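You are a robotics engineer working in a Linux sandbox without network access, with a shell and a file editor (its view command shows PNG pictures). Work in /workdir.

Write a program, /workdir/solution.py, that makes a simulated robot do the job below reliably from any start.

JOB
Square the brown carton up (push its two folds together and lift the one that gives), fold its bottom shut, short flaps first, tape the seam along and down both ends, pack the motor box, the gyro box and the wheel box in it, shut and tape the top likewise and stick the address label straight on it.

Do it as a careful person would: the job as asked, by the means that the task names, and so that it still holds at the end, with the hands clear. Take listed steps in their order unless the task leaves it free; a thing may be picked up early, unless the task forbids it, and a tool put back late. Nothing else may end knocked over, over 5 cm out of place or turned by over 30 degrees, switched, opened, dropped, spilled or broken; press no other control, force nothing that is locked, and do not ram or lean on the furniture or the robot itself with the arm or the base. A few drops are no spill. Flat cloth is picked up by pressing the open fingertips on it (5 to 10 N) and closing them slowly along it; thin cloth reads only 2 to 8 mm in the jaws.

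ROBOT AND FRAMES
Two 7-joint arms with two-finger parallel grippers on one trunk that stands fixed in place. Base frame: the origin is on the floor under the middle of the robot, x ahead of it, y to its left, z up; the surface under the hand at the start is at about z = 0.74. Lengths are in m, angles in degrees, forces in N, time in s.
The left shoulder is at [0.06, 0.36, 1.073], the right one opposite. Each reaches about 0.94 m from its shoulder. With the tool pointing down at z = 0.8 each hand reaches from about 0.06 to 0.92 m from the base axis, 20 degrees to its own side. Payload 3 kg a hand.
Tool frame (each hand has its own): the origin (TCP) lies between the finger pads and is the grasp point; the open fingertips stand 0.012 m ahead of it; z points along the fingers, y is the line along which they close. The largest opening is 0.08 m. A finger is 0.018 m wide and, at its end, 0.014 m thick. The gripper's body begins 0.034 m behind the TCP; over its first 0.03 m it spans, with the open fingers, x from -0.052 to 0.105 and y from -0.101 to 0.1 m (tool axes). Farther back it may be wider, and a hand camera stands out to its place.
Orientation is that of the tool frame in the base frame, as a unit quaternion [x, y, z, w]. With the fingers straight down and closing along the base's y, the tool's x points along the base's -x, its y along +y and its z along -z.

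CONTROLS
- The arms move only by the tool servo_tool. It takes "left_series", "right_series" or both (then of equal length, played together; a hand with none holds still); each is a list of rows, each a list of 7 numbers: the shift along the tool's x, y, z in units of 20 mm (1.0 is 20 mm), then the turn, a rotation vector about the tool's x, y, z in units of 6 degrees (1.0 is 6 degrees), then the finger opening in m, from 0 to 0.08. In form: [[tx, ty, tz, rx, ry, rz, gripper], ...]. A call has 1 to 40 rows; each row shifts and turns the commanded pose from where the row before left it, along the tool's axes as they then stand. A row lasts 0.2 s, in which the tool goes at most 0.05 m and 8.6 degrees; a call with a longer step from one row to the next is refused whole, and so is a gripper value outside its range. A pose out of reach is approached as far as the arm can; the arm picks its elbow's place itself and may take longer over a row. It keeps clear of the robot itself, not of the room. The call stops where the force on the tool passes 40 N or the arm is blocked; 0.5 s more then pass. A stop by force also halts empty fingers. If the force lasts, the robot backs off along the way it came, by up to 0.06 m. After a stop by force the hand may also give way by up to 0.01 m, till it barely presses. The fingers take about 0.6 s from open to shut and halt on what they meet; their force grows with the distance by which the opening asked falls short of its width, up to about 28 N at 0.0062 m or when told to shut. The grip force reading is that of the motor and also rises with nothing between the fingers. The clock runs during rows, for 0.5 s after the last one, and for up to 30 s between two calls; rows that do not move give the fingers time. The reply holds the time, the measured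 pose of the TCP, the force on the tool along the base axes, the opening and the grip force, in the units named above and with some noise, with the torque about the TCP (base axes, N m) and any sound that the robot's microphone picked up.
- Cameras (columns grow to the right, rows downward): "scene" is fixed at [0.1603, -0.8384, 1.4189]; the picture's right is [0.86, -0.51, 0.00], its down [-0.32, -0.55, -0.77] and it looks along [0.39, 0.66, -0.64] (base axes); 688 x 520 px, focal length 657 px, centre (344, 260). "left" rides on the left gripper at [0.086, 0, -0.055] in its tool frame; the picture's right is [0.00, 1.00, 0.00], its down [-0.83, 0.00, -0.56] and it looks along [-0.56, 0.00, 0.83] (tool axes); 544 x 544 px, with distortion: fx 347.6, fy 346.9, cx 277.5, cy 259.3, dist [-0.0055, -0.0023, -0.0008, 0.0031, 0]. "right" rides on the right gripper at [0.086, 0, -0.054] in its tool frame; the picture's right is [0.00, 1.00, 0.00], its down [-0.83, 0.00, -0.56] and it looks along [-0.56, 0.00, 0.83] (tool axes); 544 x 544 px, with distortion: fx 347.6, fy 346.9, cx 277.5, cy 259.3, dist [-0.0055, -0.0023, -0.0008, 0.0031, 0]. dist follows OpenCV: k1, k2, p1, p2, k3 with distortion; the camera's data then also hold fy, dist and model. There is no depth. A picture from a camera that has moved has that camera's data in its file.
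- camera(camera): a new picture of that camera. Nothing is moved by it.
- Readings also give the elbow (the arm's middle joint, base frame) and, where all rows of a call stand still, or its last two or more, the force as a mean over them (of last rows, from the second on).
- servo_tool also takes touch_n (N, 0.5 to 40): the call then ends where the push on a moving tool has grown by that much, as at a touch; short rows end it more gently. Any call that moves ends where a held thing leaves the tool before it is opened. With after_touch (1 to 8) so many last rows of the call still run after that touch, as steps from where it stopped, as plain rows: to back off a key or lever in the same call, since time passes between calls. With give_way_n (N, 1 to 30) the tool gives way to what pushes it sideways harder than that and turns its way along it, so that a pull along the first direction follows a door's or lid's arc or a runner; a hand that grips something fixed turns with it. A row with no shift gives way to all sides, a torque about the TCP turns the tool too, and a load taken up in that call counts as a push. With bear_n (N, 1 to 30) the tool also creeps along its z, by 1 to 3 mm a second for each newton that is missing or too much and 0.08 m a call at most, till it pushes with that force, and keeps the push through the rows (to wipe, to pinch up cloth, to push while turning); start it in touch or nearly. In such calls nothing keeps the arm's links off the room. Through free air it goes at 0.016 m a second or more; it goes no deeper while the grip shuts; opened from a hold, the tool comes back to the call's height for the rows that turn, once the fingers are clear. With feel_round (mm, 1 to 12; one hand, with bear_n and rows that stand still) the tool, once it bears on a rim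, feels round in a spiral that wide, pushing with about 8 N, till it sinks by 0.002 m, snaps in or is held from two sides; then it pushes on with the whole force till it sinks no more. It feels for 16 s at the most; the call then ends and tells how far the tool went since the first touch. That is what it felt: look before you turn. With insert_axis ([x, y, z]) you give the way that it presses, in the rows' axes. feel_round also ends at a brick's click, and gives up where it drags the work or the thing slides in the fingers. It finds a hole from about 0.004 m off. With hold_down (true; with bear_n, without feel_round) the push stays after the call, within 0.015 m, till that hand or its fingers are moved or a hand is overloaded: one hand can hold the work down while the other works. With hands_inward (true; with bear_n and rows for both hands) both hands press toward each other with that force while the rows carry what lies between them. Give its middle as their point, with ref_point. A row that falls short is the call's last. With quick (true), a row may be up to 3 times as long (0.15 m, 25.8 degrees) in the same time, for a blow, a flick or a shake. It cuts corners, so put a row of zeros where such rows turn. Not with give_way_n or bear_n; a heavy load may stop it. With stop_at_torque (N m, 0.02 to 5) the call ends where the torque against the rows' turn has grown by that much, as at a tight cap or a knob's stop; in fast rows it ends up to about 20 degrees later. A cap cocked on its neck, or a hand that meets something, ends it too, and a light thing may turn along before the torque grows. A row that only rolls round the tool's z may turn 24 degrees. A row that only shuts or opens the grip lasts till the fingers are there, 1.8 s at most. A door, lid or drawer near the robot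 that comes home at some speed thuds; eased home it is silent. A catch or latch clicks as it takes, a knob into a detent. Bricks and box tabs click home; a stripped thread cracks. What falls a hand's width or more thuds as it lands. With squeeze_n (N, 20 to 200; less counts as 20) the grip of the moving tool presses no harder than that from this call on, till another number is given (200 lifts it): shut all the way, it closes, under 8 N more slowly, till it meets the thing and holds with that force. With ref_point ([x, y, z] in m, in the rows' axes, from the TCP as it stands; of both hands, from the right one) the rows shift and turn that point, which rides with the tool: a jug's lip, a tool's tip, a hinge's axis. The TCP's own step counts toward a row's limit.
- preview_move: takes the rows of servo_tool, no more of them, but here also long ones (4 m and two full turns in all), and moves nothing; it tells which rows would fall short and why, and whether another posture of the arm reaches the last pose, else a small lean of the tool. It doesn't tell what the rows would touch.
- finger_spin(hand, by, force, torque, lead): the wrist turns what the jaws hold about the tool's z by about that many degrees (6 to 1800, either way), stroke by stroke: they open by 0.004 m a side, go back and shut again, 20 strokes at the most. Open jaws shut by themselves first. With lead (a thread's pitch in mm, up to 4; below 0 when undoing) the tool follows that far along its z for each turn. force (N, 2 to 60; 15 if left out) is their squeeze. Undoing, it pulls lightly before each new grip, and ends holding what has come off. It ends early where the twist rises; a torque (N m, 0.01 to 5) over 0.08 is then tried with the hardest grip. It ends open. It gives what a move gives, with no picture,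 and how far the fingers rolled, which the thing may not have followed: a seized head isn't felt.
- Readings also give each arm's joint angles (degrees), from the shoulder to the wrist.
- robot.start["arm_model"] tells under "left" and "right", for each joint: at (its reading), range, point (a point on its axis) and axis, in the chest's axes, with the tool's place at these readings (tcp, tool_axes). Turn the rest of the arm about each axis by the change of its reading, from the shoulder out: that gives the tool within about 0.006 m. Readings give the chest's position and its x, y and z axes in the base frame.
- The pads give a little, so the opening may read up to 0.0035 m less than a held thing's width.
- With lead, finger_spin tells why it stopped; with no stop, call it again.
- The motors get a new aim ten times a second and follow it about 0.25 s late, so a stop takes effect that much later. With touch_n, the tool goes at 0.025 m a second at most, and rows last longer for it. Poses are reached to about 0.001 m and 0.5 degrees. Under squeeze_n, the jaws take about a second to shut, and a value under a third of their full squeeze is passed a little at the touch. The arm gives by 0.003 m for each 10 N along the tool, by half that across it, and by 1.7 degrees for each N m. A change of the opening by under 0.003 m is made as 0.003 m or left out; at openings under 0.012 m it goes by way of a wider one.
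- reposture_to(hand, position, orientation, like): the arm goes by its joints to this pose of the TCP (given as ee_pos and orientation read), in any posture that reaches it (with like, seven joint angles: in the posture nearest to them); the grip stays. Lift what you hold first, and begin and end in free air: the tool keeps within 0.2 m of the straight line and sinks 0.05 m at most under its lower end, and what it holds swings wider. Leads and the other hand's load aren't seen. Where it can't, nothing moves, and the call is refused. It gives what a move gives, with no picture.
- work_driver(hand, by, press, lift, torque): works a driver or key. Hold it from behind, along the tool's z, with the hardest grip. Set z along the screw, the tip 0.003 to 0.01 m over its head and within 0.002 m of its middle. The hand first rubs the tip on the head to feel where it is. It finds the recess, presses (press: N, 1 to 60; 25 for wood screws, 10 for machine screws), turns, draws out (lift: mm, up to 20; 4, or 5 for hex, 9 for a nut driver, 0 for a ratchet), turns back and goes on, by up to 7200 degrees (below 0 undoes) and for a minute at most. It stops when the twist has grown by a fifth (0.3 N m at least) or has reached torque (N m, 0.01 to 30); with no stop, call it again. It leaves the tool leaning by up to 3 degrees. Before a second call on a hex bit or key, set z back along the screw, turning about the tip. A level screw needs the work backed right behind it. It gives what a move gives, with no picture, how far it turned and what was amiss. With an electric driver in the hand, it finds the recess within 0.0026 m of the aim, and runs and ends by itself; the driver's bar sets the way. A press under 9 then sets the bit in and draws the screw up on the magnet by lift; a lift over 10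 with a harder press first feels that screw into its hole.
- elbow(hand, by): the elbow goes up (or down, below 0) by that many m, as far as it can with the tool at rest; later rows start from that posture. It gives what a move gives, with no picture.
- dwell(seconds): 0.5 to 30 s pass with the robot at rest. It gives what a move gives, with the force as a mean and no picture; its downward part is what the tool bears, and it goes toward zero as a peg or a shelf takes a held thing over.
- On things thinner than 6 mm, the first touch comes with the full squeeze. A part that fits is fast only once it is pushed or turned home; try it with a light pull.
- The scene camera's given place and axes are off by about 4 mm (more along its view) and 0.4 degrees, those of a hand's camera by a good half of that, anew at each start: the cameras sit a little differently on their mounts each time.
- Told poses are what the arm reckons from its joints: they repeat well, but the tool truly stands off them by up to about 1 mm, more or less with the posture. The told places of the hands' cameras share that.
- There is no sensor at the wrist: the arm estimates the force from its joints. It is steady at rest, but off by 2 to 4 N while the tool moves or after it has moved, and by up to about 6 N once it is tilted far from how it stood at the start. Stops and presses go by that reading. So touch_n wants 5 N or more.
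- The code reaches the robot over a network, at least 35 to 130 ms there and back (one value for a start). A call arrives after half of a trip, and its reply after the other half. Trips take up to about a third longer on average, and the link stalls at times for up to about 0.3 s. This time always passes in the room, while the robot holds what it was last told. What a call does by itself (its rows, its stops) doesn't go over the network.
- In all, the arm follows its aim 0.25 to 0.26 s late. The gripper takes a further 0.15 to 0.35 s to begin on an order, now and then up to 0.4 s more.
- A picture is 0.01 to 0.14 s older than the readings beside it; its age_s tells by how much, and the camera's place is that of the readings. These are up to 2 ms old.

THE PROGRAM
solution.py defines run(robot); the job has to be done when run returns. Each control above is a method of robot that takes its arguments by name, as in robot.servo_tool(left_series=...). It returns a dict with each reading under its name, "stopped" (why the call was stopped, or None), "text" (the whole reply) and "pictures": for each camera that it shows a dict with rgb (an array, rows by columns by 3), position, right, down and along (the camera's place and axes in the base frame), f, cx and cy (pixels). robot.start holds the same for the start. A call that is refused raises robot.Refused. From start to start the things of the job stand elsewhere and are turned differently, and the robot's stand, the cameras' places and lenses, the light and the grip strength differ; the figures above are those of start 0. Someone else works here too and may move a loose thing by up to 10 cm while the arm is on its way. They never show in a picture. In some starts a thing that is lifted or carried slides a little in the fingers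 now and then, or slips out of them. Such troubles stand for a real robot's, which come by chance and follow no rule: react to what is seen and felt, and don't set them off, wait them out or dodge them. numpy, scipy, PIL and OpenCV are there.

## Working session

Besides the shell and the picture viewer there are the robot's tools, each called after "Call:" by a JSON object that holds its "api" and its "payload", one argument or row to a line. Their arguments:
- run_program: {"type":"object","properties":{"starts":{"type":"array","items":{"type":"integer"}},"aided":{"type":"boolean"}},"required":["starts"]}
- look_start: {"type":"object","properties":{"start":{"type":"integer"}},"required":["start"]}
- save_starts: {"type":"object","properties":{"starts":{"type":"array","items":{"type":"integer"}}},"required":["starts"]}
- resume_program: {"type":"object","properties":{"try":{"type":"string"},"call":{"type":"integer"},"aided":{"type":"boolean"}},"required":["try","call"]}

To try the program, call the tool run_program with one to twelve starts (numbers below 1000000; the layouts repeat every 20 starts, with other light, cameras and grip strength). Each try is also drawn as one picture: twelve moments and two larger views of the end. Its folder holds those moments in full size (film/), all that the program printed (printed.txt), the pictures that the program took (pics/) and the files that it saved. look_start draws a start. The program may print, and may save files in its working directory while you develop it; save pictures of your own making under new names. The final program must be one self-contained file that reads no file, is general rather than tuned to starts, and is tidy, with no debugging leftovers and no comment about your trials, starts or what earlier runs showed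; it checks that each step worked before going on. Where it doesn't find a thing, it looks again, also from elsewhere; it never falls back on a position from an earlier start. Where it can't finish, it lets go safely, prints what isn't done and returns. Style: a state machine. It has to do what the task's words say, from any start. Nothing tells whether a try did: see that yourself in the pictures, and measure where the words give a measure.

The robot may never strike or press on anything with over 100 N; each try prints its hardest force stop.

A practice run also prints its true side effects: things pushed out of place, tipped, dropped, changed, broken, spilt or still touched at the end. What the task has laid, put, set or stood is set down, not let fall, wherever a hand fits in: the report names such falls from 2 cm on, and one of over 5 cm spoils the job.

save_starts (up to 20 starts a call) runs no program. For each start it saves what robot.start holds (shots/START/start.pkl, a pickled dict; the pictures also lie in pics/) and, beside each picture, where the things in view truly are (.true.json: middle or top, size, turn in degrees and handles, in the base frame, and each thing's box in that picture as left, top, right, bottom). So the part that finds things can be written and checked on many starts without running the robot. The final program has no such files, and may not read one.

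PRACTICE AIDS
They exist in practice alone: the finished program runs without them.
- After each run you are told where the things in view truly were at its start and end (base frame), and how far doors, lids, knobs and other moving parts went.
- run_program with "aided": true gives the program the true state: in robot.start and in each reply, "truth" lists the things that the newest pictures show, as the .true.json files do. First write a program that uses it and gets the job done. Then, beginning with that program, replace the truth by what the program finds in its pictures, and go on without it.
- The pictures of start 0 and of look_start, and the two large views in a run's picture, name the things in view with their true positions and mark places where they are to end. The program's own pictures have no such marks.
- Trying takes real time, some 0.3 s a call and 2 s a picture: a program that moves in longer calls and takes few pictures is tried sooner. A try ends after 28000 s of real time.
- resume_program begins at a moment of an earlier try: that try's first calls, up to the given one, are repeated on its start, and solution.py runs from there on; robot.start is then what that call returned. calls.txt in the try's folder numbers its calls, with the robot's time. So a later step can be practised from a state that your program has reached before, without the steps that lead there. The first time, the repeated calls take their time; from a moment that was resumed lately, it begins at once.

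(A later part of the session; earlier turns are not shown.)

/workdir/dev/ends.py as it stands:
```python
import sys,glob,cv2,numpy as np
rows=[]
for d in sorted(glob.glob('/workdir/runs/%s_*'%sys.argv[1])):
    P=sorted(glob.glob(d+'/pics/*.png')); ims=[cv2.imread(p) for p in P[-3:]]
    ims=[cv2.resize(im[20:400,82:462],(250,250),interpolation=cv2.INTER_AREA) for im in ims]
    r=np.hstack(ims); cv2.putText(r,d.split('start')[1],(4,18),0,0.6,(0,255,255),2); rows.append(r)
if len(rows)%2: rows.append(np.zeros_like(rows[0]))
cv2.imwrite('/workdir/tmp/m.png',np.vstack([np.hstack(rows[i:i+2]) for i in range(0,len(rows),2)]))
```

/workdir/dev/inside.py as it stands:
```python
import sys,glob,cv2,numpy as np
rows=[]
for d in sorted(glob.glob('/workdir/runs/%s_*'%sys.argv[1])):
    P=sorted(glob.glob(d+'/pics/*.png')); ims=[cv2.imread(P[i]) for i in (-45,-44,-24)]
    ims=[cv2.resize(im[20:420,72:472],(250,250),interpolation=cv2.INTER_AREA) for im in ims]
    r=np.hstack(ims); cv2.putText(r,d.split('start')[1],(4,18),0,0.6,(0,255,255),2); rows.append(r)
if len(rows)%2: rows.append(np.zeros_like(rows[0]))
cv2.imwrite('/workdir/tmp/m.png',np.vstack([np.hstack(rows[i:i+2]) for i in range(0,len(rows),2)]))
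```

View /workdir/tmp/m.png

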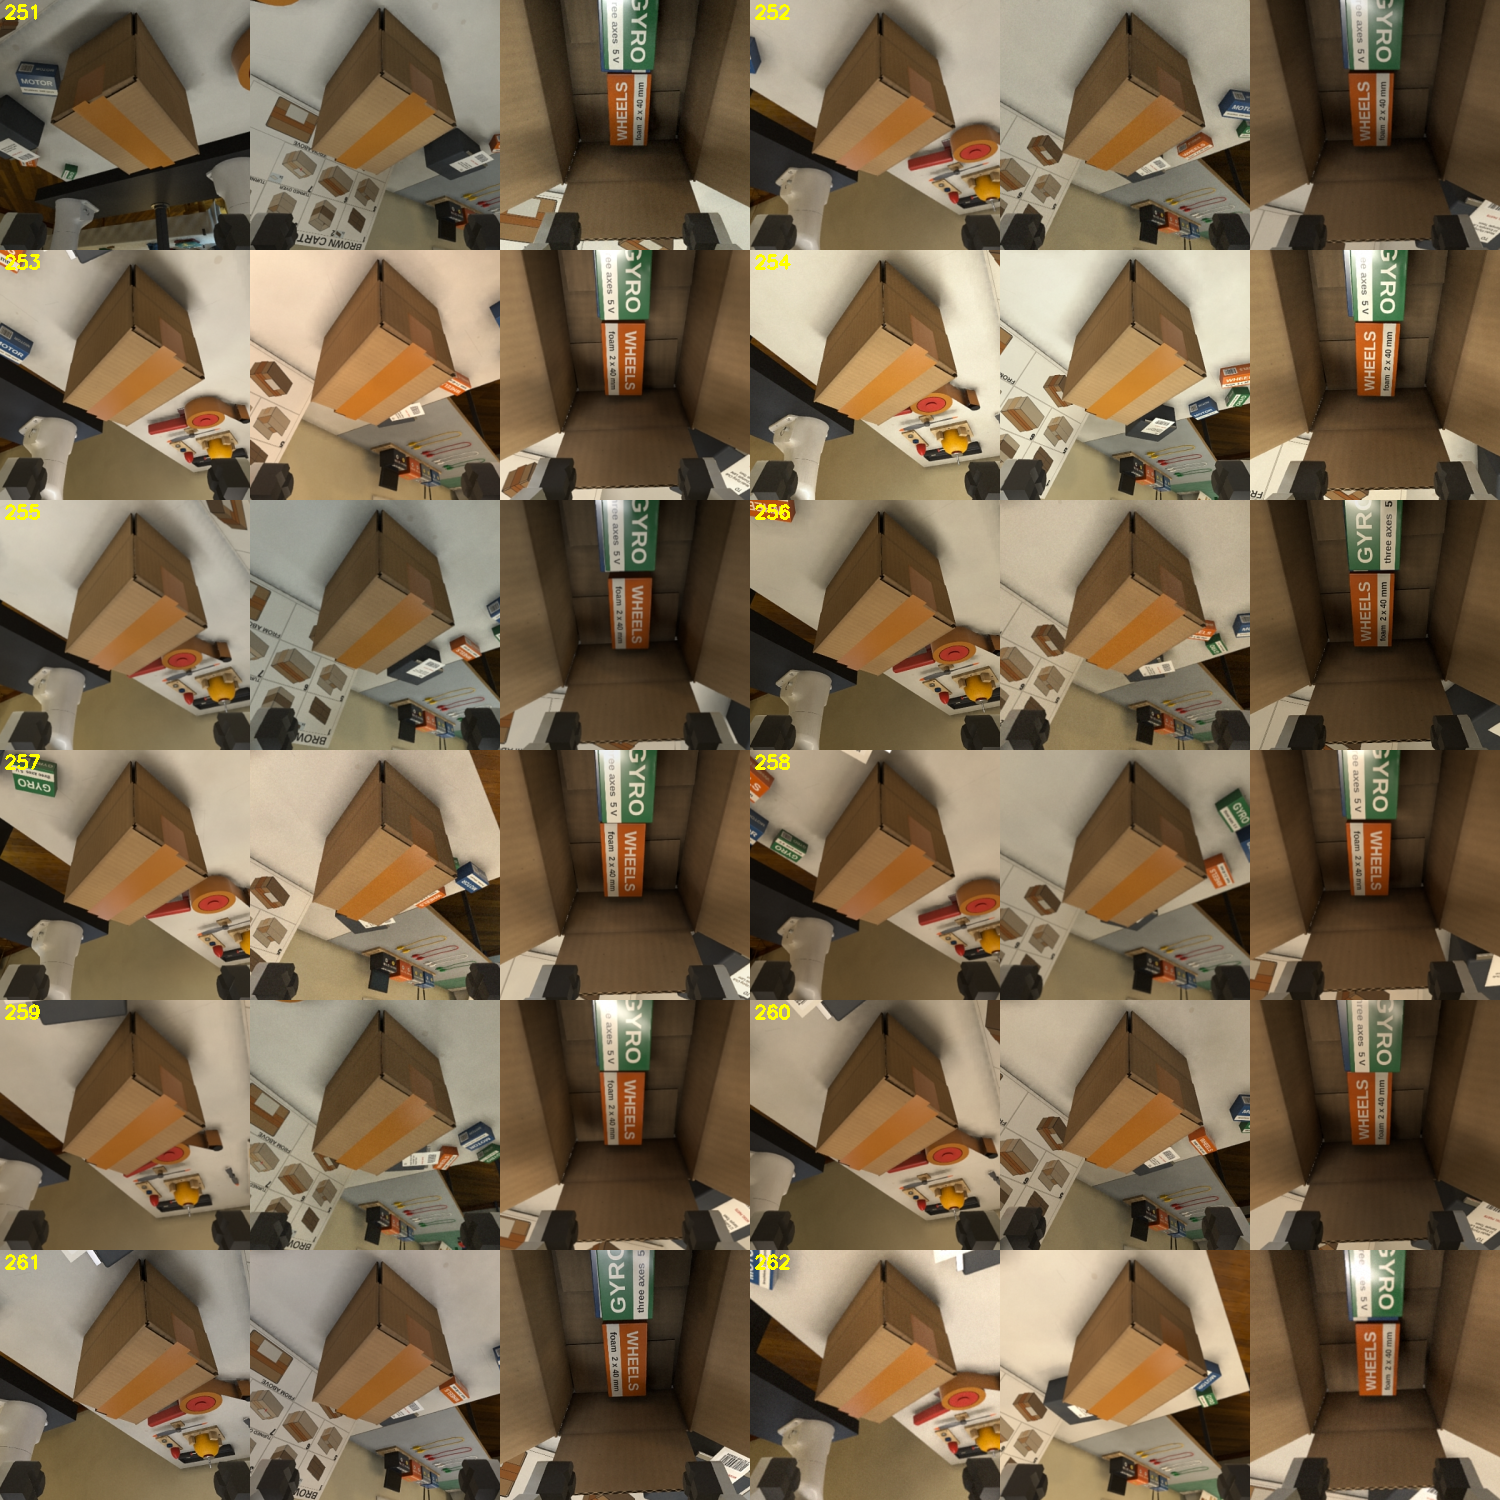

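Call:
{"api": "run_program", "payload": {
  "starts": [263,264,265,266,267,268,269,270],
  "aided": false
}}

```text
start 263: the program ran to its end; ended at 1118 s after 523 calls; force stops 0; side effects: none; picture: runs/143_start263/film.png
truly, at the start (base frame, m): brown carton middle [0.412, -0.197, 0.742], turned -111.0 degrees; motor box middle [0.349, -0.014, 0.758], turned 5.0 degrees; brown carton inside top [0.376, -0.184, 0.811], turned -111.0 degrees; gyro box middle [0.351, 0.104, 0.753], turned -38.0 degrees; wheel box middle [0.46, 0.068, 0.755], turned 69.0 degrees; address label middle [0.558, -0.007, 0.815], turned -116.0 degrees; brown carton back top flap middle [0.438, -0.352, 0.75], turned to 0.0 degrees (shut 90.0, open 0.0); brown carton back wall middle [0.364, -0.324, 0.75], turned to 178.0 degrees (shut 90.0, open 0.0); brown carton back bottom flap middle [0.29, -0.295, 0.75], turned to 0.0 degrees (shut 90.0, open 0.0); brown carton right bottom flap middle [0.284, -0.323, 0.744], turned to -0.0 degrees (shut 90.0, open 0.0); brown carton front top flap middle [0.486, -0.225, 0.742], turned to 0.0 degrees (shut 90.0, open 0.0); brown carton left top flap middle [0.492, -0.198, 0.748], turned to 0.0 degrees (shut 90.0, open 0.0); red tape gun middle [0.437, -0.499, 0.769], turned -7.0 degrees; brown carton left wall middle [0.422, -0.172, 0.748], turned to 2.0 degrees (shut 90.0, open 0.0); label feeder middle [0.592, -0.024, 0.777], turned -116.0 degrees; brown carton front bottom flap middle [0.338, -0.169, 0.742], turned to 0.0 degrees (shut 90.0, open 0.0)
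truly, at the end (base frame, m): brown carton middle [0.457, -0.193, 0.786], turned 28.0 degrees; address label middle [0.471, -0.227, 0.833], turned -62.0 degrees; red tape gun middle [0.433, -0.496, 0.769], turned -7.0 degrees; new propeller middle [0.449, -0.66, 0.765], turned 0.0 degrees; brown carton left top flap middle [0.434, -0.283, 0.827], turned to 89.8 degrees (shut 90.0, open 0.0); brown carton back top flap middle [0.506, -0.285, 0.831], turned to 89.9 degrees (shut 90.0, open 0.0); brown carton back wall middle [0.522, -0.315, 0.786], turned to 90.3 degrees (shut 90.0, open 0.0); brown carton left wall middle [0.404, -0.299, 0.786], turned to 89.7 degrees (shut 90.0, open 0.0); brown carton front top flap middle [0.473, -0.223, 0.831], turned to 90.2 degrees (shut 90.0, open 0.0); brown carton right top flap middle [0.545, -0.225, 0.827], turned to 89.8 degrees (shut 90.0, open 0.0); thick washer middle [0.354, -0.752, 0.751], turned 90.0 degrees; label feeder middle [0.592, -0.023, 0.777], turned -116.0 degrees; knurled nut middle [0.354, -0.804, 0.753], turned 90.0 degrees; brown carton right wall middle [0.575, -0.209, 0.786], turned to 89.7 degrees (shut 90.0, open 0.0)
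truly, parts that move: brown carton back top flap turns from 90 (shut) to 0 (open) degrees: 0 at the start, -83.8 to 90.4 on the way, 89.9 at the end; brown carton back wall turns from 90 (shut) to 0 (open) degrees: 178 at the start, 46 to 178 on the way, 90.3 at the end; brown carton back bottom flap turns from 90 (shut) to 0 (open) degrees: 0 at the start, -1.5 to 91.6 on the way, 90 at the end; brown carton right bottom flap turns from 90 (shut) to 0 (open) degrees: -0 at the start, -0 to 151.4 on the way, 89.7 at the end; brown carton front top flap turns from 90 (shut) to 0 (open) degrees: 0 at the start, -84.6 to 90.4 on the way, 90.2 at the end; brown carton left top flap turns from 90 (shut) to 0 (open) degrees: 0 at the start, 0 to 99.1 on the way, 89.8 at the end; brown carton left wall turns from 90 (shut) to 0 (open) degrees: 2 at the start, 2 to 134 on the way, 89.7 at the end; brown carton front bottom flap turns from 90 (shut) to 0 (open) degrees: 0 at the start, 0 to 91.8 on the way, 90 at the end
take_gun: a move was stopped in row 8 (right hand): the arm was blocked (forearm on the other arm)
take_gun: the right hand fell short
check_tape: the tape does not hold the seam from end to end
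The job is done.

start 264: the program ran to its end; ended at 1248 s after 587 calls; force stops 0; side effects: none; picture: runs/143_start264/film.png
truly, at the start (base frame, m): brown carton middle [0.567, -0.225, 0.742], turned 3.0 degrees; motor box middle [0.533, 0.113, 0.758], turned 100.0 degrees; brown carton inside top [0.569, -0.264, 0.811], turned 3.0 degrees; gyro box middle [0.774, 0.15, 0.753], turned 80.0 degrees; wheel box middle [0.549, -0.044, 0.755], turned -82.0 degrees; address label middle [0.743, 0.022, 0.815], turned -113.0 degrees; brown carton left bottom flap middle [0.543, -0.302, 0.748], turned to 0.0 degrees (shut 90.0, open 0.0); brown carton front bottom flap middle [0.571, -0.304, 0.742], turned to 0.0 degrees (shut 90.0, open 0.0); brown carton left wall middle [0.539, -0.226, 0.748], turned to 2.0 degrees (shut 90.0, open 0.0); brown carton left top flap middle [0.535, -0.151, 0.748], turned to 0.0 degrees (shut 90.0, open 0.0); brown carton back bottom flap middle [0.706, -0.297, 0.75], turned to 0.0 degrees (shut 90.0, open 0.0); brown carton front top flap middle [0.563, -0.146, 0.742], turned to 0.0 degrees (shut 90.0, open 0.0); red tape gun middle [0.667, -0.449, 0.769], turned 15.0 degrees; brown carton back wall middle [0.701, -0.218, 0.75], turned to 178.0 degrees (shut 90.0, open 0.0); brown carton back top flap middle [0.697, -0.139, 0.75], turned to 0.0 degrees (shut 90.0, open 0.0); label feeder middle [0.778, 0.007, 0.777], turned -113.0 degrees
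truly, at the end (base frame, m): brown carton middle [0.558, -0.095, 0.786], turned 13.0 degrees; address label middle [0.565, -0.131, 0.833], turned -77.0 degrees; new propeller middle [0.599, -0.61, 0.765], turned 0.0 degrees; thick washer middle [0.504, -0.702, 0.751], turned 90.0 degrees; red tape gun middle [0.644, -0.455, 0.769], turned 17.0 degrees; knurled nut middle [0.504, -0.754, 0.753], turned 90.0 degrees; spinner cone middle [0.504, -0.814, 0.771], turned 90.0 degrees; brown carton back top flap middle [0.584, -0.196, 0.831], turned to 89.9 degrees (shut 90.0, open 0.0); brown carton left top flap middle [0.514, -0.175, 0.827], turned to 89.8 degrees (shut 90.0, open 0.0); brown carton back wall middle [0.592, -0.23, 0.786], turned to 91.4 degrees (shut 90.0, open 0.0); brown carton left wall middle [0.481, -0.184, 0.786], turned to 88.6 degrees (shut 90.0, open 0.0)
truly, parts that move: brown carton left bottom flap turns from 90 (shut) to 0 (open) degrees: 0 at the start, 0 to 155.6 on the way, 89.7 at the end; brown carton front bottom flap turns from 90 (shut) to 0 (open) degrees: 0 at the start, 0 to 90.5 on the way, 90 at the end; brown carton left wall turns from 90 (shut) to 0 (open) degrees: 2 at the start, 2 to 133.9 on the way, 88.6 at the end; brown carton left top flap turns from 90 (shut) to 0 (open) degrees: 0 at the start, 0 to 99.2 on the way, 89.8 at the end; brown carton back bottom flap turns from 90 (shut) to 0 (open) degrees: 0 at the start, -1.6 to 90.4 on the way, 90 at the end; brown carton front top flap turns from 90 (shut) to 0 (open) degrees: 0 at the start, -84.5 to 90.4 on the way, 90.1 at the end; brown carton back wall turns from 90 (shut) to 0 (open) degrees: 178 at the start, 46.1 to 178 on the way, 91.4 at the end; brown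 carton back top flap turns from 90 (shut) to 0 (open) degrees: 0 at the start, -83.7 to 90.4 on the way, 89.9 at the end
tape: the tape gun has tipped in the fingers
check_tape: the tape does not hold the seam from end to end
tape: the tape did not stick
check_tape: the tape does not hold the seam from end to end
The job is done.

start 265: the program ran to its end; ended at 1026 s after 488 calls; force stops 0; side effects: none; picture: runs/143_start265/film.png
truly, at the start (base frame, m): brown carton middle [0.524, -0.072, 0.742], turned -90.0 degrees; motor box middle [0.421, 0.07, 0.758], turned 76.0 degrees; brown carton inside top [0.485, -0.072, 0.811], turned -90.0 degrees; gyro box middle [0.385, 0.201, 0.753], turned 51.0 degrees; wheel box middle [0.554, 0.21, 0.755], turned -134.0 degrees; address label middle [0.647, 0.13, 0.815], turned -90.0 degrees; brown carton back top flap middle [0.603, -0.207, 0.75], turned to 0.0 degrees (shut 90.0, open 0.0); brown carton right top flap middle [0.599, -0.235, 0.744], turned to -0.0 degrees (shut 90.0, open 0.0); brown carton back wall middle [0.524, -0.207, 0.75], turned to 178.0 degrees (shut 90.0, open 0.0); brown carton right wall middle [0.524, -0.235, 0.744], turned to 2.0 degrees (shut 90.0, open 0.0); red tape gun middle [0.553, -0.426, 0.769], turned 2.0 degrees; label feeder middle [0.685, 0.13, 0.777], turned -90.0 degrees; brown carton back bottom flap middle [0.445, -0.207, 0.75], turned to 0.0 degrees (shut 90.0, open 0.0); brown carton right bottom flap middle [0.449, -0.235, 0.744], turned to -0.0 degrees (shut 90.0, open 0.0); brown carton front top flap middle [0.603, -0.072, 0.742], turned to 0.0 degrees (shut 90.0, open 0.0); brown carton left top flap middle [0.599, -0.045, 0.748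], turned to 0.0 degrees (shut 90.0, open 0.0)
truly, at the end (base frame, m): brown carton middle [0.495, -0.077, 0.786], turned 20.0 degrees; address label middle [0.505, -0.113, 0.833], turned -70.0 degrees; new propeller middle [0.549, -0.56, 0.765], turned 0.0 degrees; red tape gun middle [0.541, -0.423, 0.769], turned 3.0 degrees; thick washer middle [0.454, -0.652, 0.751], turned 90.0 degrees; knurled nut middle [0.454, -0.704, 0.753], turned 90.0 degrees; spinner cone middle [0.454, -0.764, 0.771], turned 90.0 degrees; label feeder middle [0.685, 0.13, 0.777], turned -90.0 degrees; brown carton front top flap middle [0.507, -0.109, 0.831], turned to 90.2 degrees (shut 90.0, open 0.0); brown carton back top flap middle [0.533, -0.174, 0.831], turned to 89.9 degrees (shut 90.0, open 0.0); brown carton left top flap middle [0.461, -0.162, 0.827], turned to 89.9 degrees (shut 90.0, open 0.0); brown carton back wall middle [0.544, -0.206, 0.786], turned to 91.4 degrees (shut 90.0, open 0.0)
truly, parts that move: brown carton back top flap turns from 90 (shut) to 0 (open) degrees: 0 at the start, -84.6 to 90.4 on the way, 89.9 at the end; brown carton right top flap turns from 90 (shut) to 0 (open) degrees: -0 at the start, -0 to 101.5 on the way, 89.9 at the end; brown carton back wall turns from 90 (shut) to 0 (open) degrees: 178 at the start, 46.5 to 178 on the way, 91.4 at the end; brown carton right wall turns from 90 (shut) to 0 (open) degrees: 2 at the start, 2 to 133.5 on the way, 88.6 at the end; brown carton back bottom flap turns from 90 (shut) to 0 (open) degrees: 0 at the start, -1.6 to 90.4 on the way, 90 at the end; brown carton right bottom flap turns from 90 (shut) to 0 (open) degrees: -0 at the start, -0 to 153.2 on the way, 89.7 at the end; brown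 carton front top flap turns from 90 (shut) to 0 (open) degrees: 0 at the start, -84 to 90.4 on the way, 90.2 at the end; brown carton left top flap turns from 90 (shut) to 0 (open) degrees: 0 at the start, 0 to 100.3 on the way, 89.9 at the end
pack: the gyro box was missed
The job is done.

start 266: the program ran to its end; ended at 1019 s after 466 calls; force stops 1, the hardest at 40 N; side effects: none; picture: runs/143_start266/film.png
truly, at the start (base frame, m): brown carton middle [0.498, -0.112, 0.742], turned -95.0 degrees; motor box middle [0.377, 0.095, 0.758], turned -157.0 degrees; brown carton inside top [0.46, -0.108, 0.811], turned -95.0 degrees; gyro box middle [0.496, 0.084, 0.753], turned 31.0 degrees; wheel box middle [0.512, 0.195, 0.755], turned -133.0 degrees; address label middle [0.63, 0.109, 0.815], turned -59.0 degrees; brown carton back top flap middle [0.564, -0.253, 0.75], turned to 0.0 degrees (shut 90.0, open 0.0); brown carton back wall middle [0.486, -0.246, 0.75], turned to 178.0 degrees (shut 90.0, open 0.0); brown carton front top flap middle [0.577, -0.119, 0.742], turned to 0.0 degrees (shut 90.0, open 0.0); carton leaflet middle [0.874, -0.14, 0.873], turned -90.0 degrees; brown carton left top flap middle [0.576, -0.091, 0.748], turned to 0.0 degrees (shut 90.0, open 0.0); red tape gun middle [0.59, -0.449, 0.769], turned -9.0 degrees; label feeder middle [0.663, 0.128, 0.777], turned -59.0 degrees; brown carton left wall middle [0.501, -0.084, 0.748], turned to 2.0 degrees (shut 90.0, open 0.0); brown carton back bottom flap middle [0.407, -0.238, 0.75], turned to 0.0 degrees (shut 90.0, open 0.0); brown carton front bottom flap middle [0.42, -0.104, 0.742], turned to 0.0 degrees (shut 90.0, open 0.0)
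truly, at the end (base frame, m): brown carton middle [0.501, -0.104, 0.786], turned 17.0 degrees; address label middle [0.514, -0.14, 0.833], turned -73.0 degrees; new propeller middle [0.499, -0.56, 0.765], turned 0.0 degrees; thick washer middle [0.404, -0.652, 0.751], turned 90.0 degrees; red tape gun middle [0.577, -0.447, 0.769], turned -9.0 degrees; knurled nut middle [0.404, -0.704, 0.753], turned 90.0 degrees; spinner cone middle [0.404, -0.764, 0.771], turned 90.0 degrees; brown carton back top flap middle [0.534, -0.203, 0.831], turned to 89.9 degrees (shut 90.0, open 0.0); brown carton left top flap middle [0.462, -0.187, 0.827], turned to 89.9 degrees (shut 90.0, open 0.0); brown carton back wall middle [0.544, -0.236, 0.786], turned to 91.4 degrees (shut 90.0, open 0.0); brown carton left wall middle [0.429, -0.198, 0.786], turned to 88.6 degrees (shut 90.0, open 0.0)
truly, parts that move: brown carton back top flap turns from 90 (shut) to 0 (open) degrees: 0 at the start, -84.4 to 90.4 on the way, 89.9 at the end; brown carton back wall turns from 90 (shut) to 0 (open) degrees: 178 at the start, 46.5 to 178 on the way, 91.4 at the end; brown carton front top flap turns from 90 (shut) to 0 (open) degrees: 0 at the start, -84.7 to 90.4 on the way, 90.2 at the end; brown carton left top flap turns from 90 (shut) to 0 (open) degrees: 0 at the start, 0 to 99.1 on the way, 89.9 at the end; brown carton left wall turns from 90 (shut) to 0 (open) degrees: 2 at the start, 2 to 133.5 on the way, 88.6 at the end; brown carton back bottom flap turns from 90 (shut) to 0 (open) degrees: 0 at the start, -1.5 to 90.4 on the way, 90 at the end; brown carton front bottom flap turns from 90 (shut) to 0 (open) degrees: 0 at the start, -0.9 to 90.5 on the way, 90 at the end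; brown carton left bottom flap turns from 90 (shut) to 0 (open) degrees: 0 at the start, 0 to 156.3 on the way, 89.7 at the end
fold_short_flaps: the robot refused: it found no way there; nothing moved
The job is done.

start 267: the program ran to its end; ended at 932 s after 429 calls; force stops 0; side effects: none; picture: runs/143_start267/film.png
truly, at the start (base frame, m): motor box middle [0.399, 0.09, 0.758], turned -112.0 degrees; brown carton inside top [0.456, -0.182, 0.811], turned -34.0 degrees; gyro box middle [0.395, 0.19, 0.753], turned -49.0 degrees; wheel box middle [0.516, 0.189, 0.755], turned 9.0 degrees; address label middle [0.607, 0.17, 0.815], turned -90.0 degrees; label feeder middle [0.645, 0.17, 0.777], turned -90.0 degrees; brown carton right bottom flap middle [0.571, -0.302, 0.744], turned to -0.0 degrees (shut 90.0, open 0.0); brown carton back bottom flap middle [0.546, -0.29, 0.75], turned to 0.0 degrees (shut 90.0, open 0.0); brown carton back wall middle [0.59, -0.224, 0.75], turned to 178.0 degrees (shut 90.0, open 0.0); red tape gun middle [0.508, -0.439, 0.769], turned 9.0 degrees; brown carton back top flap middle [0.633, -0.158, 0.75], turned to 0.0 degrees (shut 90.0, open 0.0); carton leaflet middle [0.856, -0.268, 0.873], turned -88.0 degrees; brown carton front bottom flap middle [0.434, -0.216, 0.742], turned to 0.0 degrees (shut 90.0, open 0.0); brown carton left bottom flap middle [0.413, -0.197, 0.748], turned to 0.0 degrees (shut 90.0, open 0.0); brown carton left wall middle [0.454, -0.134, 0.748], turned to 2.0 degrees (shut 90.0, open 0.0); brown carton front top flap middle [0.521, -0.084, 0.742], turned to 0.0 degrees (shut 90.0, open 0.0)
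truly, at the end (base frame, m): brown carton middle [0.495, -0.082, 0.786], turned 19.0 degrees; address label middle [0.51, -0.115, 0.833], turned -70.0 degrees; new propeller middle [0.499, -0.56, 0.765], turned 0.0 degrees; red tape gun middle [0.512, -0.434, 0.769], turned 10.0 degrees; thick washer middle [0.404, -0.652, 0.751], turned 90.0 degrees; label feeder middle [0.645, 0.17, 0.777], turned -90.0 degrees; knurled nut middle [0.404, -0.704, 0.753], turned 90.0 degrees; spinner cone middle [0.404, -0.764, 0.771], turned 90.0 degrees; brown carton back top flap middle [0.533, -0.179, 0.831], turned to 89.9 degrees (shut 90.0, open 0.0); brown carton left top flap middle [0.461, -0.167, 0.827], turned to 89.8 degrees (shut 90.0, open 0.0); brown carton front top flap middle [0.507, -0.114, 0.831], turned to 90.2 degrees (shut 90.0, open 0.0); brown carton back wall middle [0.545, -0.211, 0.786], turned to 91.5 degrees (shut 90.0, open 0.0)
truly, parts that move: brown carton right bottom flap turns from 90 (shut) to 0 (open) degrees: -0 at the start, -0 to 154 on the way, 89.7 at the end; brown carton back bottom flap turns from 90 (shut) to 0 (open) degrees: 0 at the start, -1.6 to 90.4 on the way, 90 at the end; brown carton back wall turns from 90 (shut) to 0 (open) degrees: 178 at the start, 46 to 178 on the way, 91.5 at the end; brown carton back top flap turns from 90 (shut) to 0 (open) degrees: 0 at the start, -85 to 90.4 on the way, 89.9 at the end; brown carton front bottom flap turns from 90 (shut) to 0 (open) degrees: 0 at the start, 0 to 90.5 on the way, 90 at the end; brown carton left bottom flap turns from 90 (shut) to 0 (open) degrees: 0 at the start, 0 to 155.8 on the way, 89.7 at the end; brown carton left wall turns from 90 (shut) to 0 (open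) degrees: 2 at the start, 2 to 134 on the way, 88.5 at the end; brown carton front top flap turns from 90 (shut) to 0 (open) degrees: 0 at the start, -85.4 to 90.4 on the way, 90.2 at the end
The job is done.

start 268: the program ran to its end; ended at 984 s after 440 calls; force stops 0; side effects: none; picture: runs/143_start268/film.png
truly, at the start (base frame, m): brown carton middle [0.568, -0.171, 0.742], turned -94.0 degrees; motor box middle [0.57, -0.021, 0.758], turned -176.0 degrees; brown carton inside top [0.529, -0.168, 0.811], turned -94.0 degrees; gyro box middle [0.449, 0.086, 0.753], turned -58.0 degrees; wheel box middle [0.548, 0.073, 0.755], turned 148.0 degrees; address label middle [0.68, 0.056, 0.815], turned -82.0 degrees; brown carton back bottom flap middle [0.478, -0.299, 0.75], turned to 0.0 degrees (shut 90.0, open 0.0); brown carton front bottom flap middle [0.489, -0.165, 0.742], turned to 0.0 degrees (shut 90.0, open 0.0); brown carton back wall middle [0.557, -0.305, 0.75], turned to 178.0 degrees (shut 90.0, open 0.0); brown carton right bottom flap middle [0.48, -0.327, 0.744], turned to -0.0 degrees (shut 90.0, open 0.0); brown carton left bottom flap middle [0.495, -0.138, 0.748], turned to 0.0 degrees (shut 90.0, open 0.0); label feeder middle [0.717, 0.061, 0.777], turned -82.0 degrees; brown carton right wall middle [0.555, -0.333, 0.744], turned to 2.0 degrees (shut 90.0, open 0.0); brown carton left wall middle [0.57, -0.143, 0.748], turned to 2.0 degrees (shut 90.0, open 0.0); brown carton back top flap middle [0.636, -0.312, 0.75], turned to 0.0 degrees (shut 90.0, open 0.0); brown carton right top flap middle [0.63, -0.339, 0.744], turned to -0.0 degrees (shut 90.0, open 0.0)
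truly, at the end (base frame, m): brown carton middle [0.521, -0.152, 0.786], turned 14.0 degrees; address label middle [0.528, -0.188, 0.833], turned -76.0 degrees; red tape gun middle [0.579, -0.509, 0.769], turned 13.0 degrees; new propeller middle [0.549, -0.66, 0.765], turned 0.0 degrees; brown carton back top flap middle [0.55, -0.253, 0.831], turned to 89.9 degrees (shut 90.0, open 0.0); brown carton left top flap middle [0.479, -0.234, 0.827], turned to 89.8 degrees (shut 90.0, open 0.0); brown carton back wall middle [0.558, -0.286, 0.786], turned to 91.4 degrees (shut 90.0, open 0.0); thick washer middle [0.454, -0.752, 0.751], turned 90.0 degrees; brown carton left wall middle [0.446, -0.243, 0.786], turned to 88.6 degrees (shut 90.0, open 0.0); brown carton front top flap middle [0.53, -0.186, 0.831], turned to 90.2 degrees (shut 90.0, open 0.0); knurled nut middle [0.454, -0.804, 0.753], turned 90.0 degrees; brown carton right top flap middle [0.601, -0.204, 0.827], turned to 89.8 degrees (shut 90.0, open 0.0); label feeder middle [0.717, 0.061, 0.777], turned -82.0 degrees
truly, parts that move: brown carton back bottom flap turns from 90 (shut) to 0 (open) degrees: 0 at the start, -1.7 to 90.4 on the way, 90 at the end; brown carton front bottom flap turns from 90 (shut) to 0 (open) degrees: 0 at the start, 0 to 90.5 on the way, 90 at the end; brown carton back wall turns from 90 (shut) to 0 (open) degrees: 178 at the start, 46.3 to 178 on the way, 91.4 at the end; brown carton right bottom flap turns from 90 (shut) to 0 (open) degrees: -0 at the start, -0 to 154.8 on the way, 89.7 at the end; brown carton left bottom flap turns from 90 (shut) to 0 (open) degrees: 0 at the start, 0 to 157.6 on the way, 89.7 at the end; brown carton right wall turns from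 90 (shut) to 0 (open) degrees: 2 at the start, 2 to 133.7 on the way, 88.6 at the end; brown carton left wall turns from 90 (shut) to 0 (open) degrees: 2 at the start, 2 to 133.7 on the way, 88.6 at the end; brown carton back top flap turns from 90 (shut) to 0 (open) degrees: 0 at the start, -84.5 to 90.4 on the way, 89.9 at the end
The job is done.

start 269: the program ran to its end; ended at 994 s after 443 calls; force stops 1, the hardest at 40 N; side effects: none; picture: runs/143_start269/film.png
truly, at the start (base frame, m): brown carton middle [0.391, -0.061, 0.742], turned -82.0 degrees; motor box middle [0.33, 0.179, 0.758], turned -30.0 degrees; brown carton inside top [0.353, -0.067, 0.811], turned -82.0 degrees; gyro box middle [0.378, 0.26, 0.753], turned 171.0 degrees; wheel box middle [0.455, 0.127, 0.755], turned 27.0 degrees; address label middle [0.579, 0.188, 0.815], turned -115.0 degrees; brown carton back top flap middle [0.487, -0.185, 0.75], turned to 0.0 degrees (shut 90.0, open 0.0); brown carton right top flap middle [0.487, -0.213, 0.744], turned to -0.0 degrees (shut 90.0, open 0.0); brown carton back wall middle [0.409, -0.195, 0.75], turned to 178.0 degrees (shut 90.0, open 0.0); label feeder middle [0.613, 0.172, 0.777], turned -115.0 degrees; brown carton right wall middle [0.412, -0.223, 0.744], turned to 2.0 degrees (shut 90.0, open 0.0); brown carton front top flap middle [0.469, -0.051, 0.742], turned to 0.0 degrees (shut 90.0, open 0.0); brown carton left top flap middle [0.462, -0.024, 0.748], turned to 0.0 degrees (shut 90.0, open 0.0); red tape gun middle [0.54, -0.335, 0.769], turned 1.0 degrees; brown carton left wall middle [0.387, -0.034, 0.748], turned to 2.0 degrees (shut 90.0, open 0.0); brown carton back bottom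 flap middle [0.33, -0.206, 0.75], turned to 0.0 degrees (shut 90.0, open 0.0)
truly, at the end (base frame, m): brown carton middle [0.451, 0.006, 0.786], turned 25.0 degrees; address label middle [0.465, -0.029, 0.833], turned -65.0 degrees; new propeller middle [0.449, -0.51, 0.765], turned 0.0 degrees; thick washer middle [0.354, -0.602, 0.751], turned 90.0 degrees; knurled nut middle [0.354, -0.654, 0.753], turned 90.0 degrees; brown carton front top flap middle [0.465, -0.025, 0.831], turned to 90.2 degrees (shut 90.0, open 0.0); spinner cone middle [0.354, -0.714, 0.771], turned 90.0 degrees; brown carton right top flap middle [0.538, -0.03, 0.827], turned to 89.9 degrees (shut 90.0, open 0.0); red tape gun middle [0.531, -0.333, 0.769], turned 2.0 degrees; brown carton left top flap middle [0.425, -0.082, 0.827], turned to 89.9 degrees (shut 90.0, open 0.0); brown carton right wall middle [0.569, -0.015, 0.786], turned to 88.6 degrees (shut 90.0, open 0.0); brown carton back top flap middle [0.498, -0.087, 0.831], turned to 89.9 degrees (shut 90.0, open 0.0); broken propeller middle [0.671, -0.673, 0.745], turned -82.0 degrees; brown carton left wall middle [0.394, -0.098, 0.786], turned to 88.6 degrees (shut 90.0, open 0.0)
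truly, parts that move: brown carton back top flap turns from 90 (shut) to 0 (open) degrees: 0 at the start, -83 to 90.4 on the way, 89.9 at the end; brown carton right top flap turns from 90 (shut) to 0 (open) degrees: -0 at the start, -0 to 101.5 on the way, 89.9 at the end; brown carton back wall turns from 90 (shut) to 0 (open) degrees: 178 at the start, 46.4 to 178 on the way, 91.4 at the end; brown carton right wall turns from 90 (shut) to 0 (open) degrees: 2 at the start, 2 to 133.6 on the way, 88.6 at the end; brown carton front top flap turns from 90 (shut) to 0 (open) degrees: 0 at the start, -84.6 to 90.4 on the way, 90.2 at the end; brown carton left top flap turns from 90 (shut) to 0 (open) degrees: 0 at the start, 0 to 102.1 on the way, 89.9 at the end; brown carton left wall turns from 90 (shut) to 0 (open) degrees: 2 at the start, 2 to 133.6 on the way, 88.6 at the end; brown carton back bottom flap turns from 90 (shut) to 0 (open) degrees: 0 at the start, -1.6 to 90.5 on the way, 90 at the end
The job is done.

start 270: the program ran to its end; ended at 1088 s after 511 calls; force stops 0; side effects: none; picture: runs/143_start270/film.png
truly, at the start (base frame, m): motor box middle [0.33, -0.038, 0.758], turned 9.0 degrees; brown carton inside top [0.502, -0.144, 0.811], turned -100.0 degrees; gyro box middle [0.334, 0.056, 0.753], turned 173.0 degrees; wheel box middle [0.422, 0.136, 0.755], turned -86.0 degrees; address label middle [0.576, 0.076, 0.815], turned -78.0 degrees; brown carton back wall middle [0.516, -0.284, 0.75], turned to 178.0 degrees (shut 90.0, open 0.0); brown carton back top flap middle [0.593, -0.298, 0.75], turned to 0.0 degrees (shut 90.0, open 0.0); brown carton right wall middle [0.511, -0.311, 0.744],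 turned to 2.0 degrees (shut 90.0, open 0.0); brown carton back bottom flap middle [0.438, -0.27, 0.75], turned to 0.0 degrees (shut 90.0, open 0.0); red tape gun middle [0.49, -0.454, 0.769], turned 12.0 degrees; brown carton right bottom flap middle [0.437, -0.298, 0.744], turned to -0.0 degrees (shut 90.0, open 0.0); carton leaflet middle [0.779, -0.232, 0.873], turned -90.0 degrees; brown carton front top flap middle [0.618, -0.165, 0.742], turned to 0.0 degrees (shut 90.0, open 0.0); brown carton left wall middle [0.545, -0.124, 0.748], turned to 2.0 degrees (shut 90.0, open 0.0); brown carton left top flap middle [0.619, -0.137, 0.748], turned to 0.0 degrees (shut 90.0, open 0.0); brown carton front bottom flap middle [0.462, -0.137, 0.742], turned to 0.0 degrees (shut 90.0, open 0.0)
truly, at the end (base frame, m): brown carton middle [0.436, -0.059, 0.786], turned 19.0 degrees; address label middle [0.447, -0.094, 0.833], turned -71.0 degrees; red tape gun middle [0.487, -0.472, 0.769], turned 13.0 degrees; new propeller middle [0.449, -0.61, 0.765], turned 0.0 degrees; label feeder middle [0.613, 0.084, 0.777], turned -78.0 degrees; thick washer middle [0.354, -0.702, 0.751], turned 90.0 degrees; knurled nut middle [0.354, -0.754, 0.753], turned 90.0 degrees; brown carton front top flap middle [0.448, -0.091, 0.831], turned to 90.2 degrees (shut 90.0, open 0.0); brown carton right top flap middle [0.52, -0.104, 0.827], turned to 89.9 degrees (shut 90.0, open 0.0); spinner cone middle [0.354, -0.814, 0.771], turned 90.0 degrees; brown carton back top flap middle [0.473, -0.156, 0.831], turned to 89.9 degrees (shut 90.0, open 0.0); brown carton back wall middle [0.484, -0.189, 0.786], turned to 91.2 degrees (shut 90.0, open 0.0)
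truly, parts that move: brown carton back wall turns from 90 (shut) to 0 (open) degrees: 178 at the start, 46.7 to 178 on the way, 91.2 at the end; brown carton back top flap turns from 90 (shut) to 0 (open) degrees: 0 at the start, -83.6 to 90.4 on the way, 89.9 at the end; brown carton right wall turns from 90 (shut) to 0 (open) degrees: 2 at the start, 2 to 133.3 on the way, 88.8 at the end; brown carton back bottom flap turns from 90 (shut) to 0 (open) degrees: 0 at the start, -1.5 to 90.4 on the way, 90 at the end; brown carton right bottom flap turns from 90 (shut) to 0 (open) degrees: -0 at the start, -0 to 155.2 on the way, 89.7 at the end; brown carton front top flap turns from 90 (shut) to 0 (open) degrees: 0 at the start, -83.6 to 90.4 on the way, 90.2 at the end; brown carton left wall turns from 90 (shut) to 0 (open) degrees: 2 at the start, 2 to 133.3 on the way, 88.8 at the end; brown carton left top flap turns from 90 (shut) to 0 (open) degrees: 0 at the start, 0 to 103.8 on the way, 89.9 at the end
take_gun: a thing has slipped out of the fingers
check_tape: the tape does not hold the seam from end to end
fold_short_flaps: the robot refused: it found no way there; nothing moved
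The job is done.
```

```bash
cd /workdir && cp solution.py versions/v3_run142_143.py && python3 dev/ends.py 143 && cp tmp/m.png tmp/m2.png && python3 dev/inside.py 143 && grep -v "servo_tool$\|dwell$\|camera$\|reposture_to$\|preview_move$" runs/143_start263/calls.txt | head
```

```text
(no output)
```

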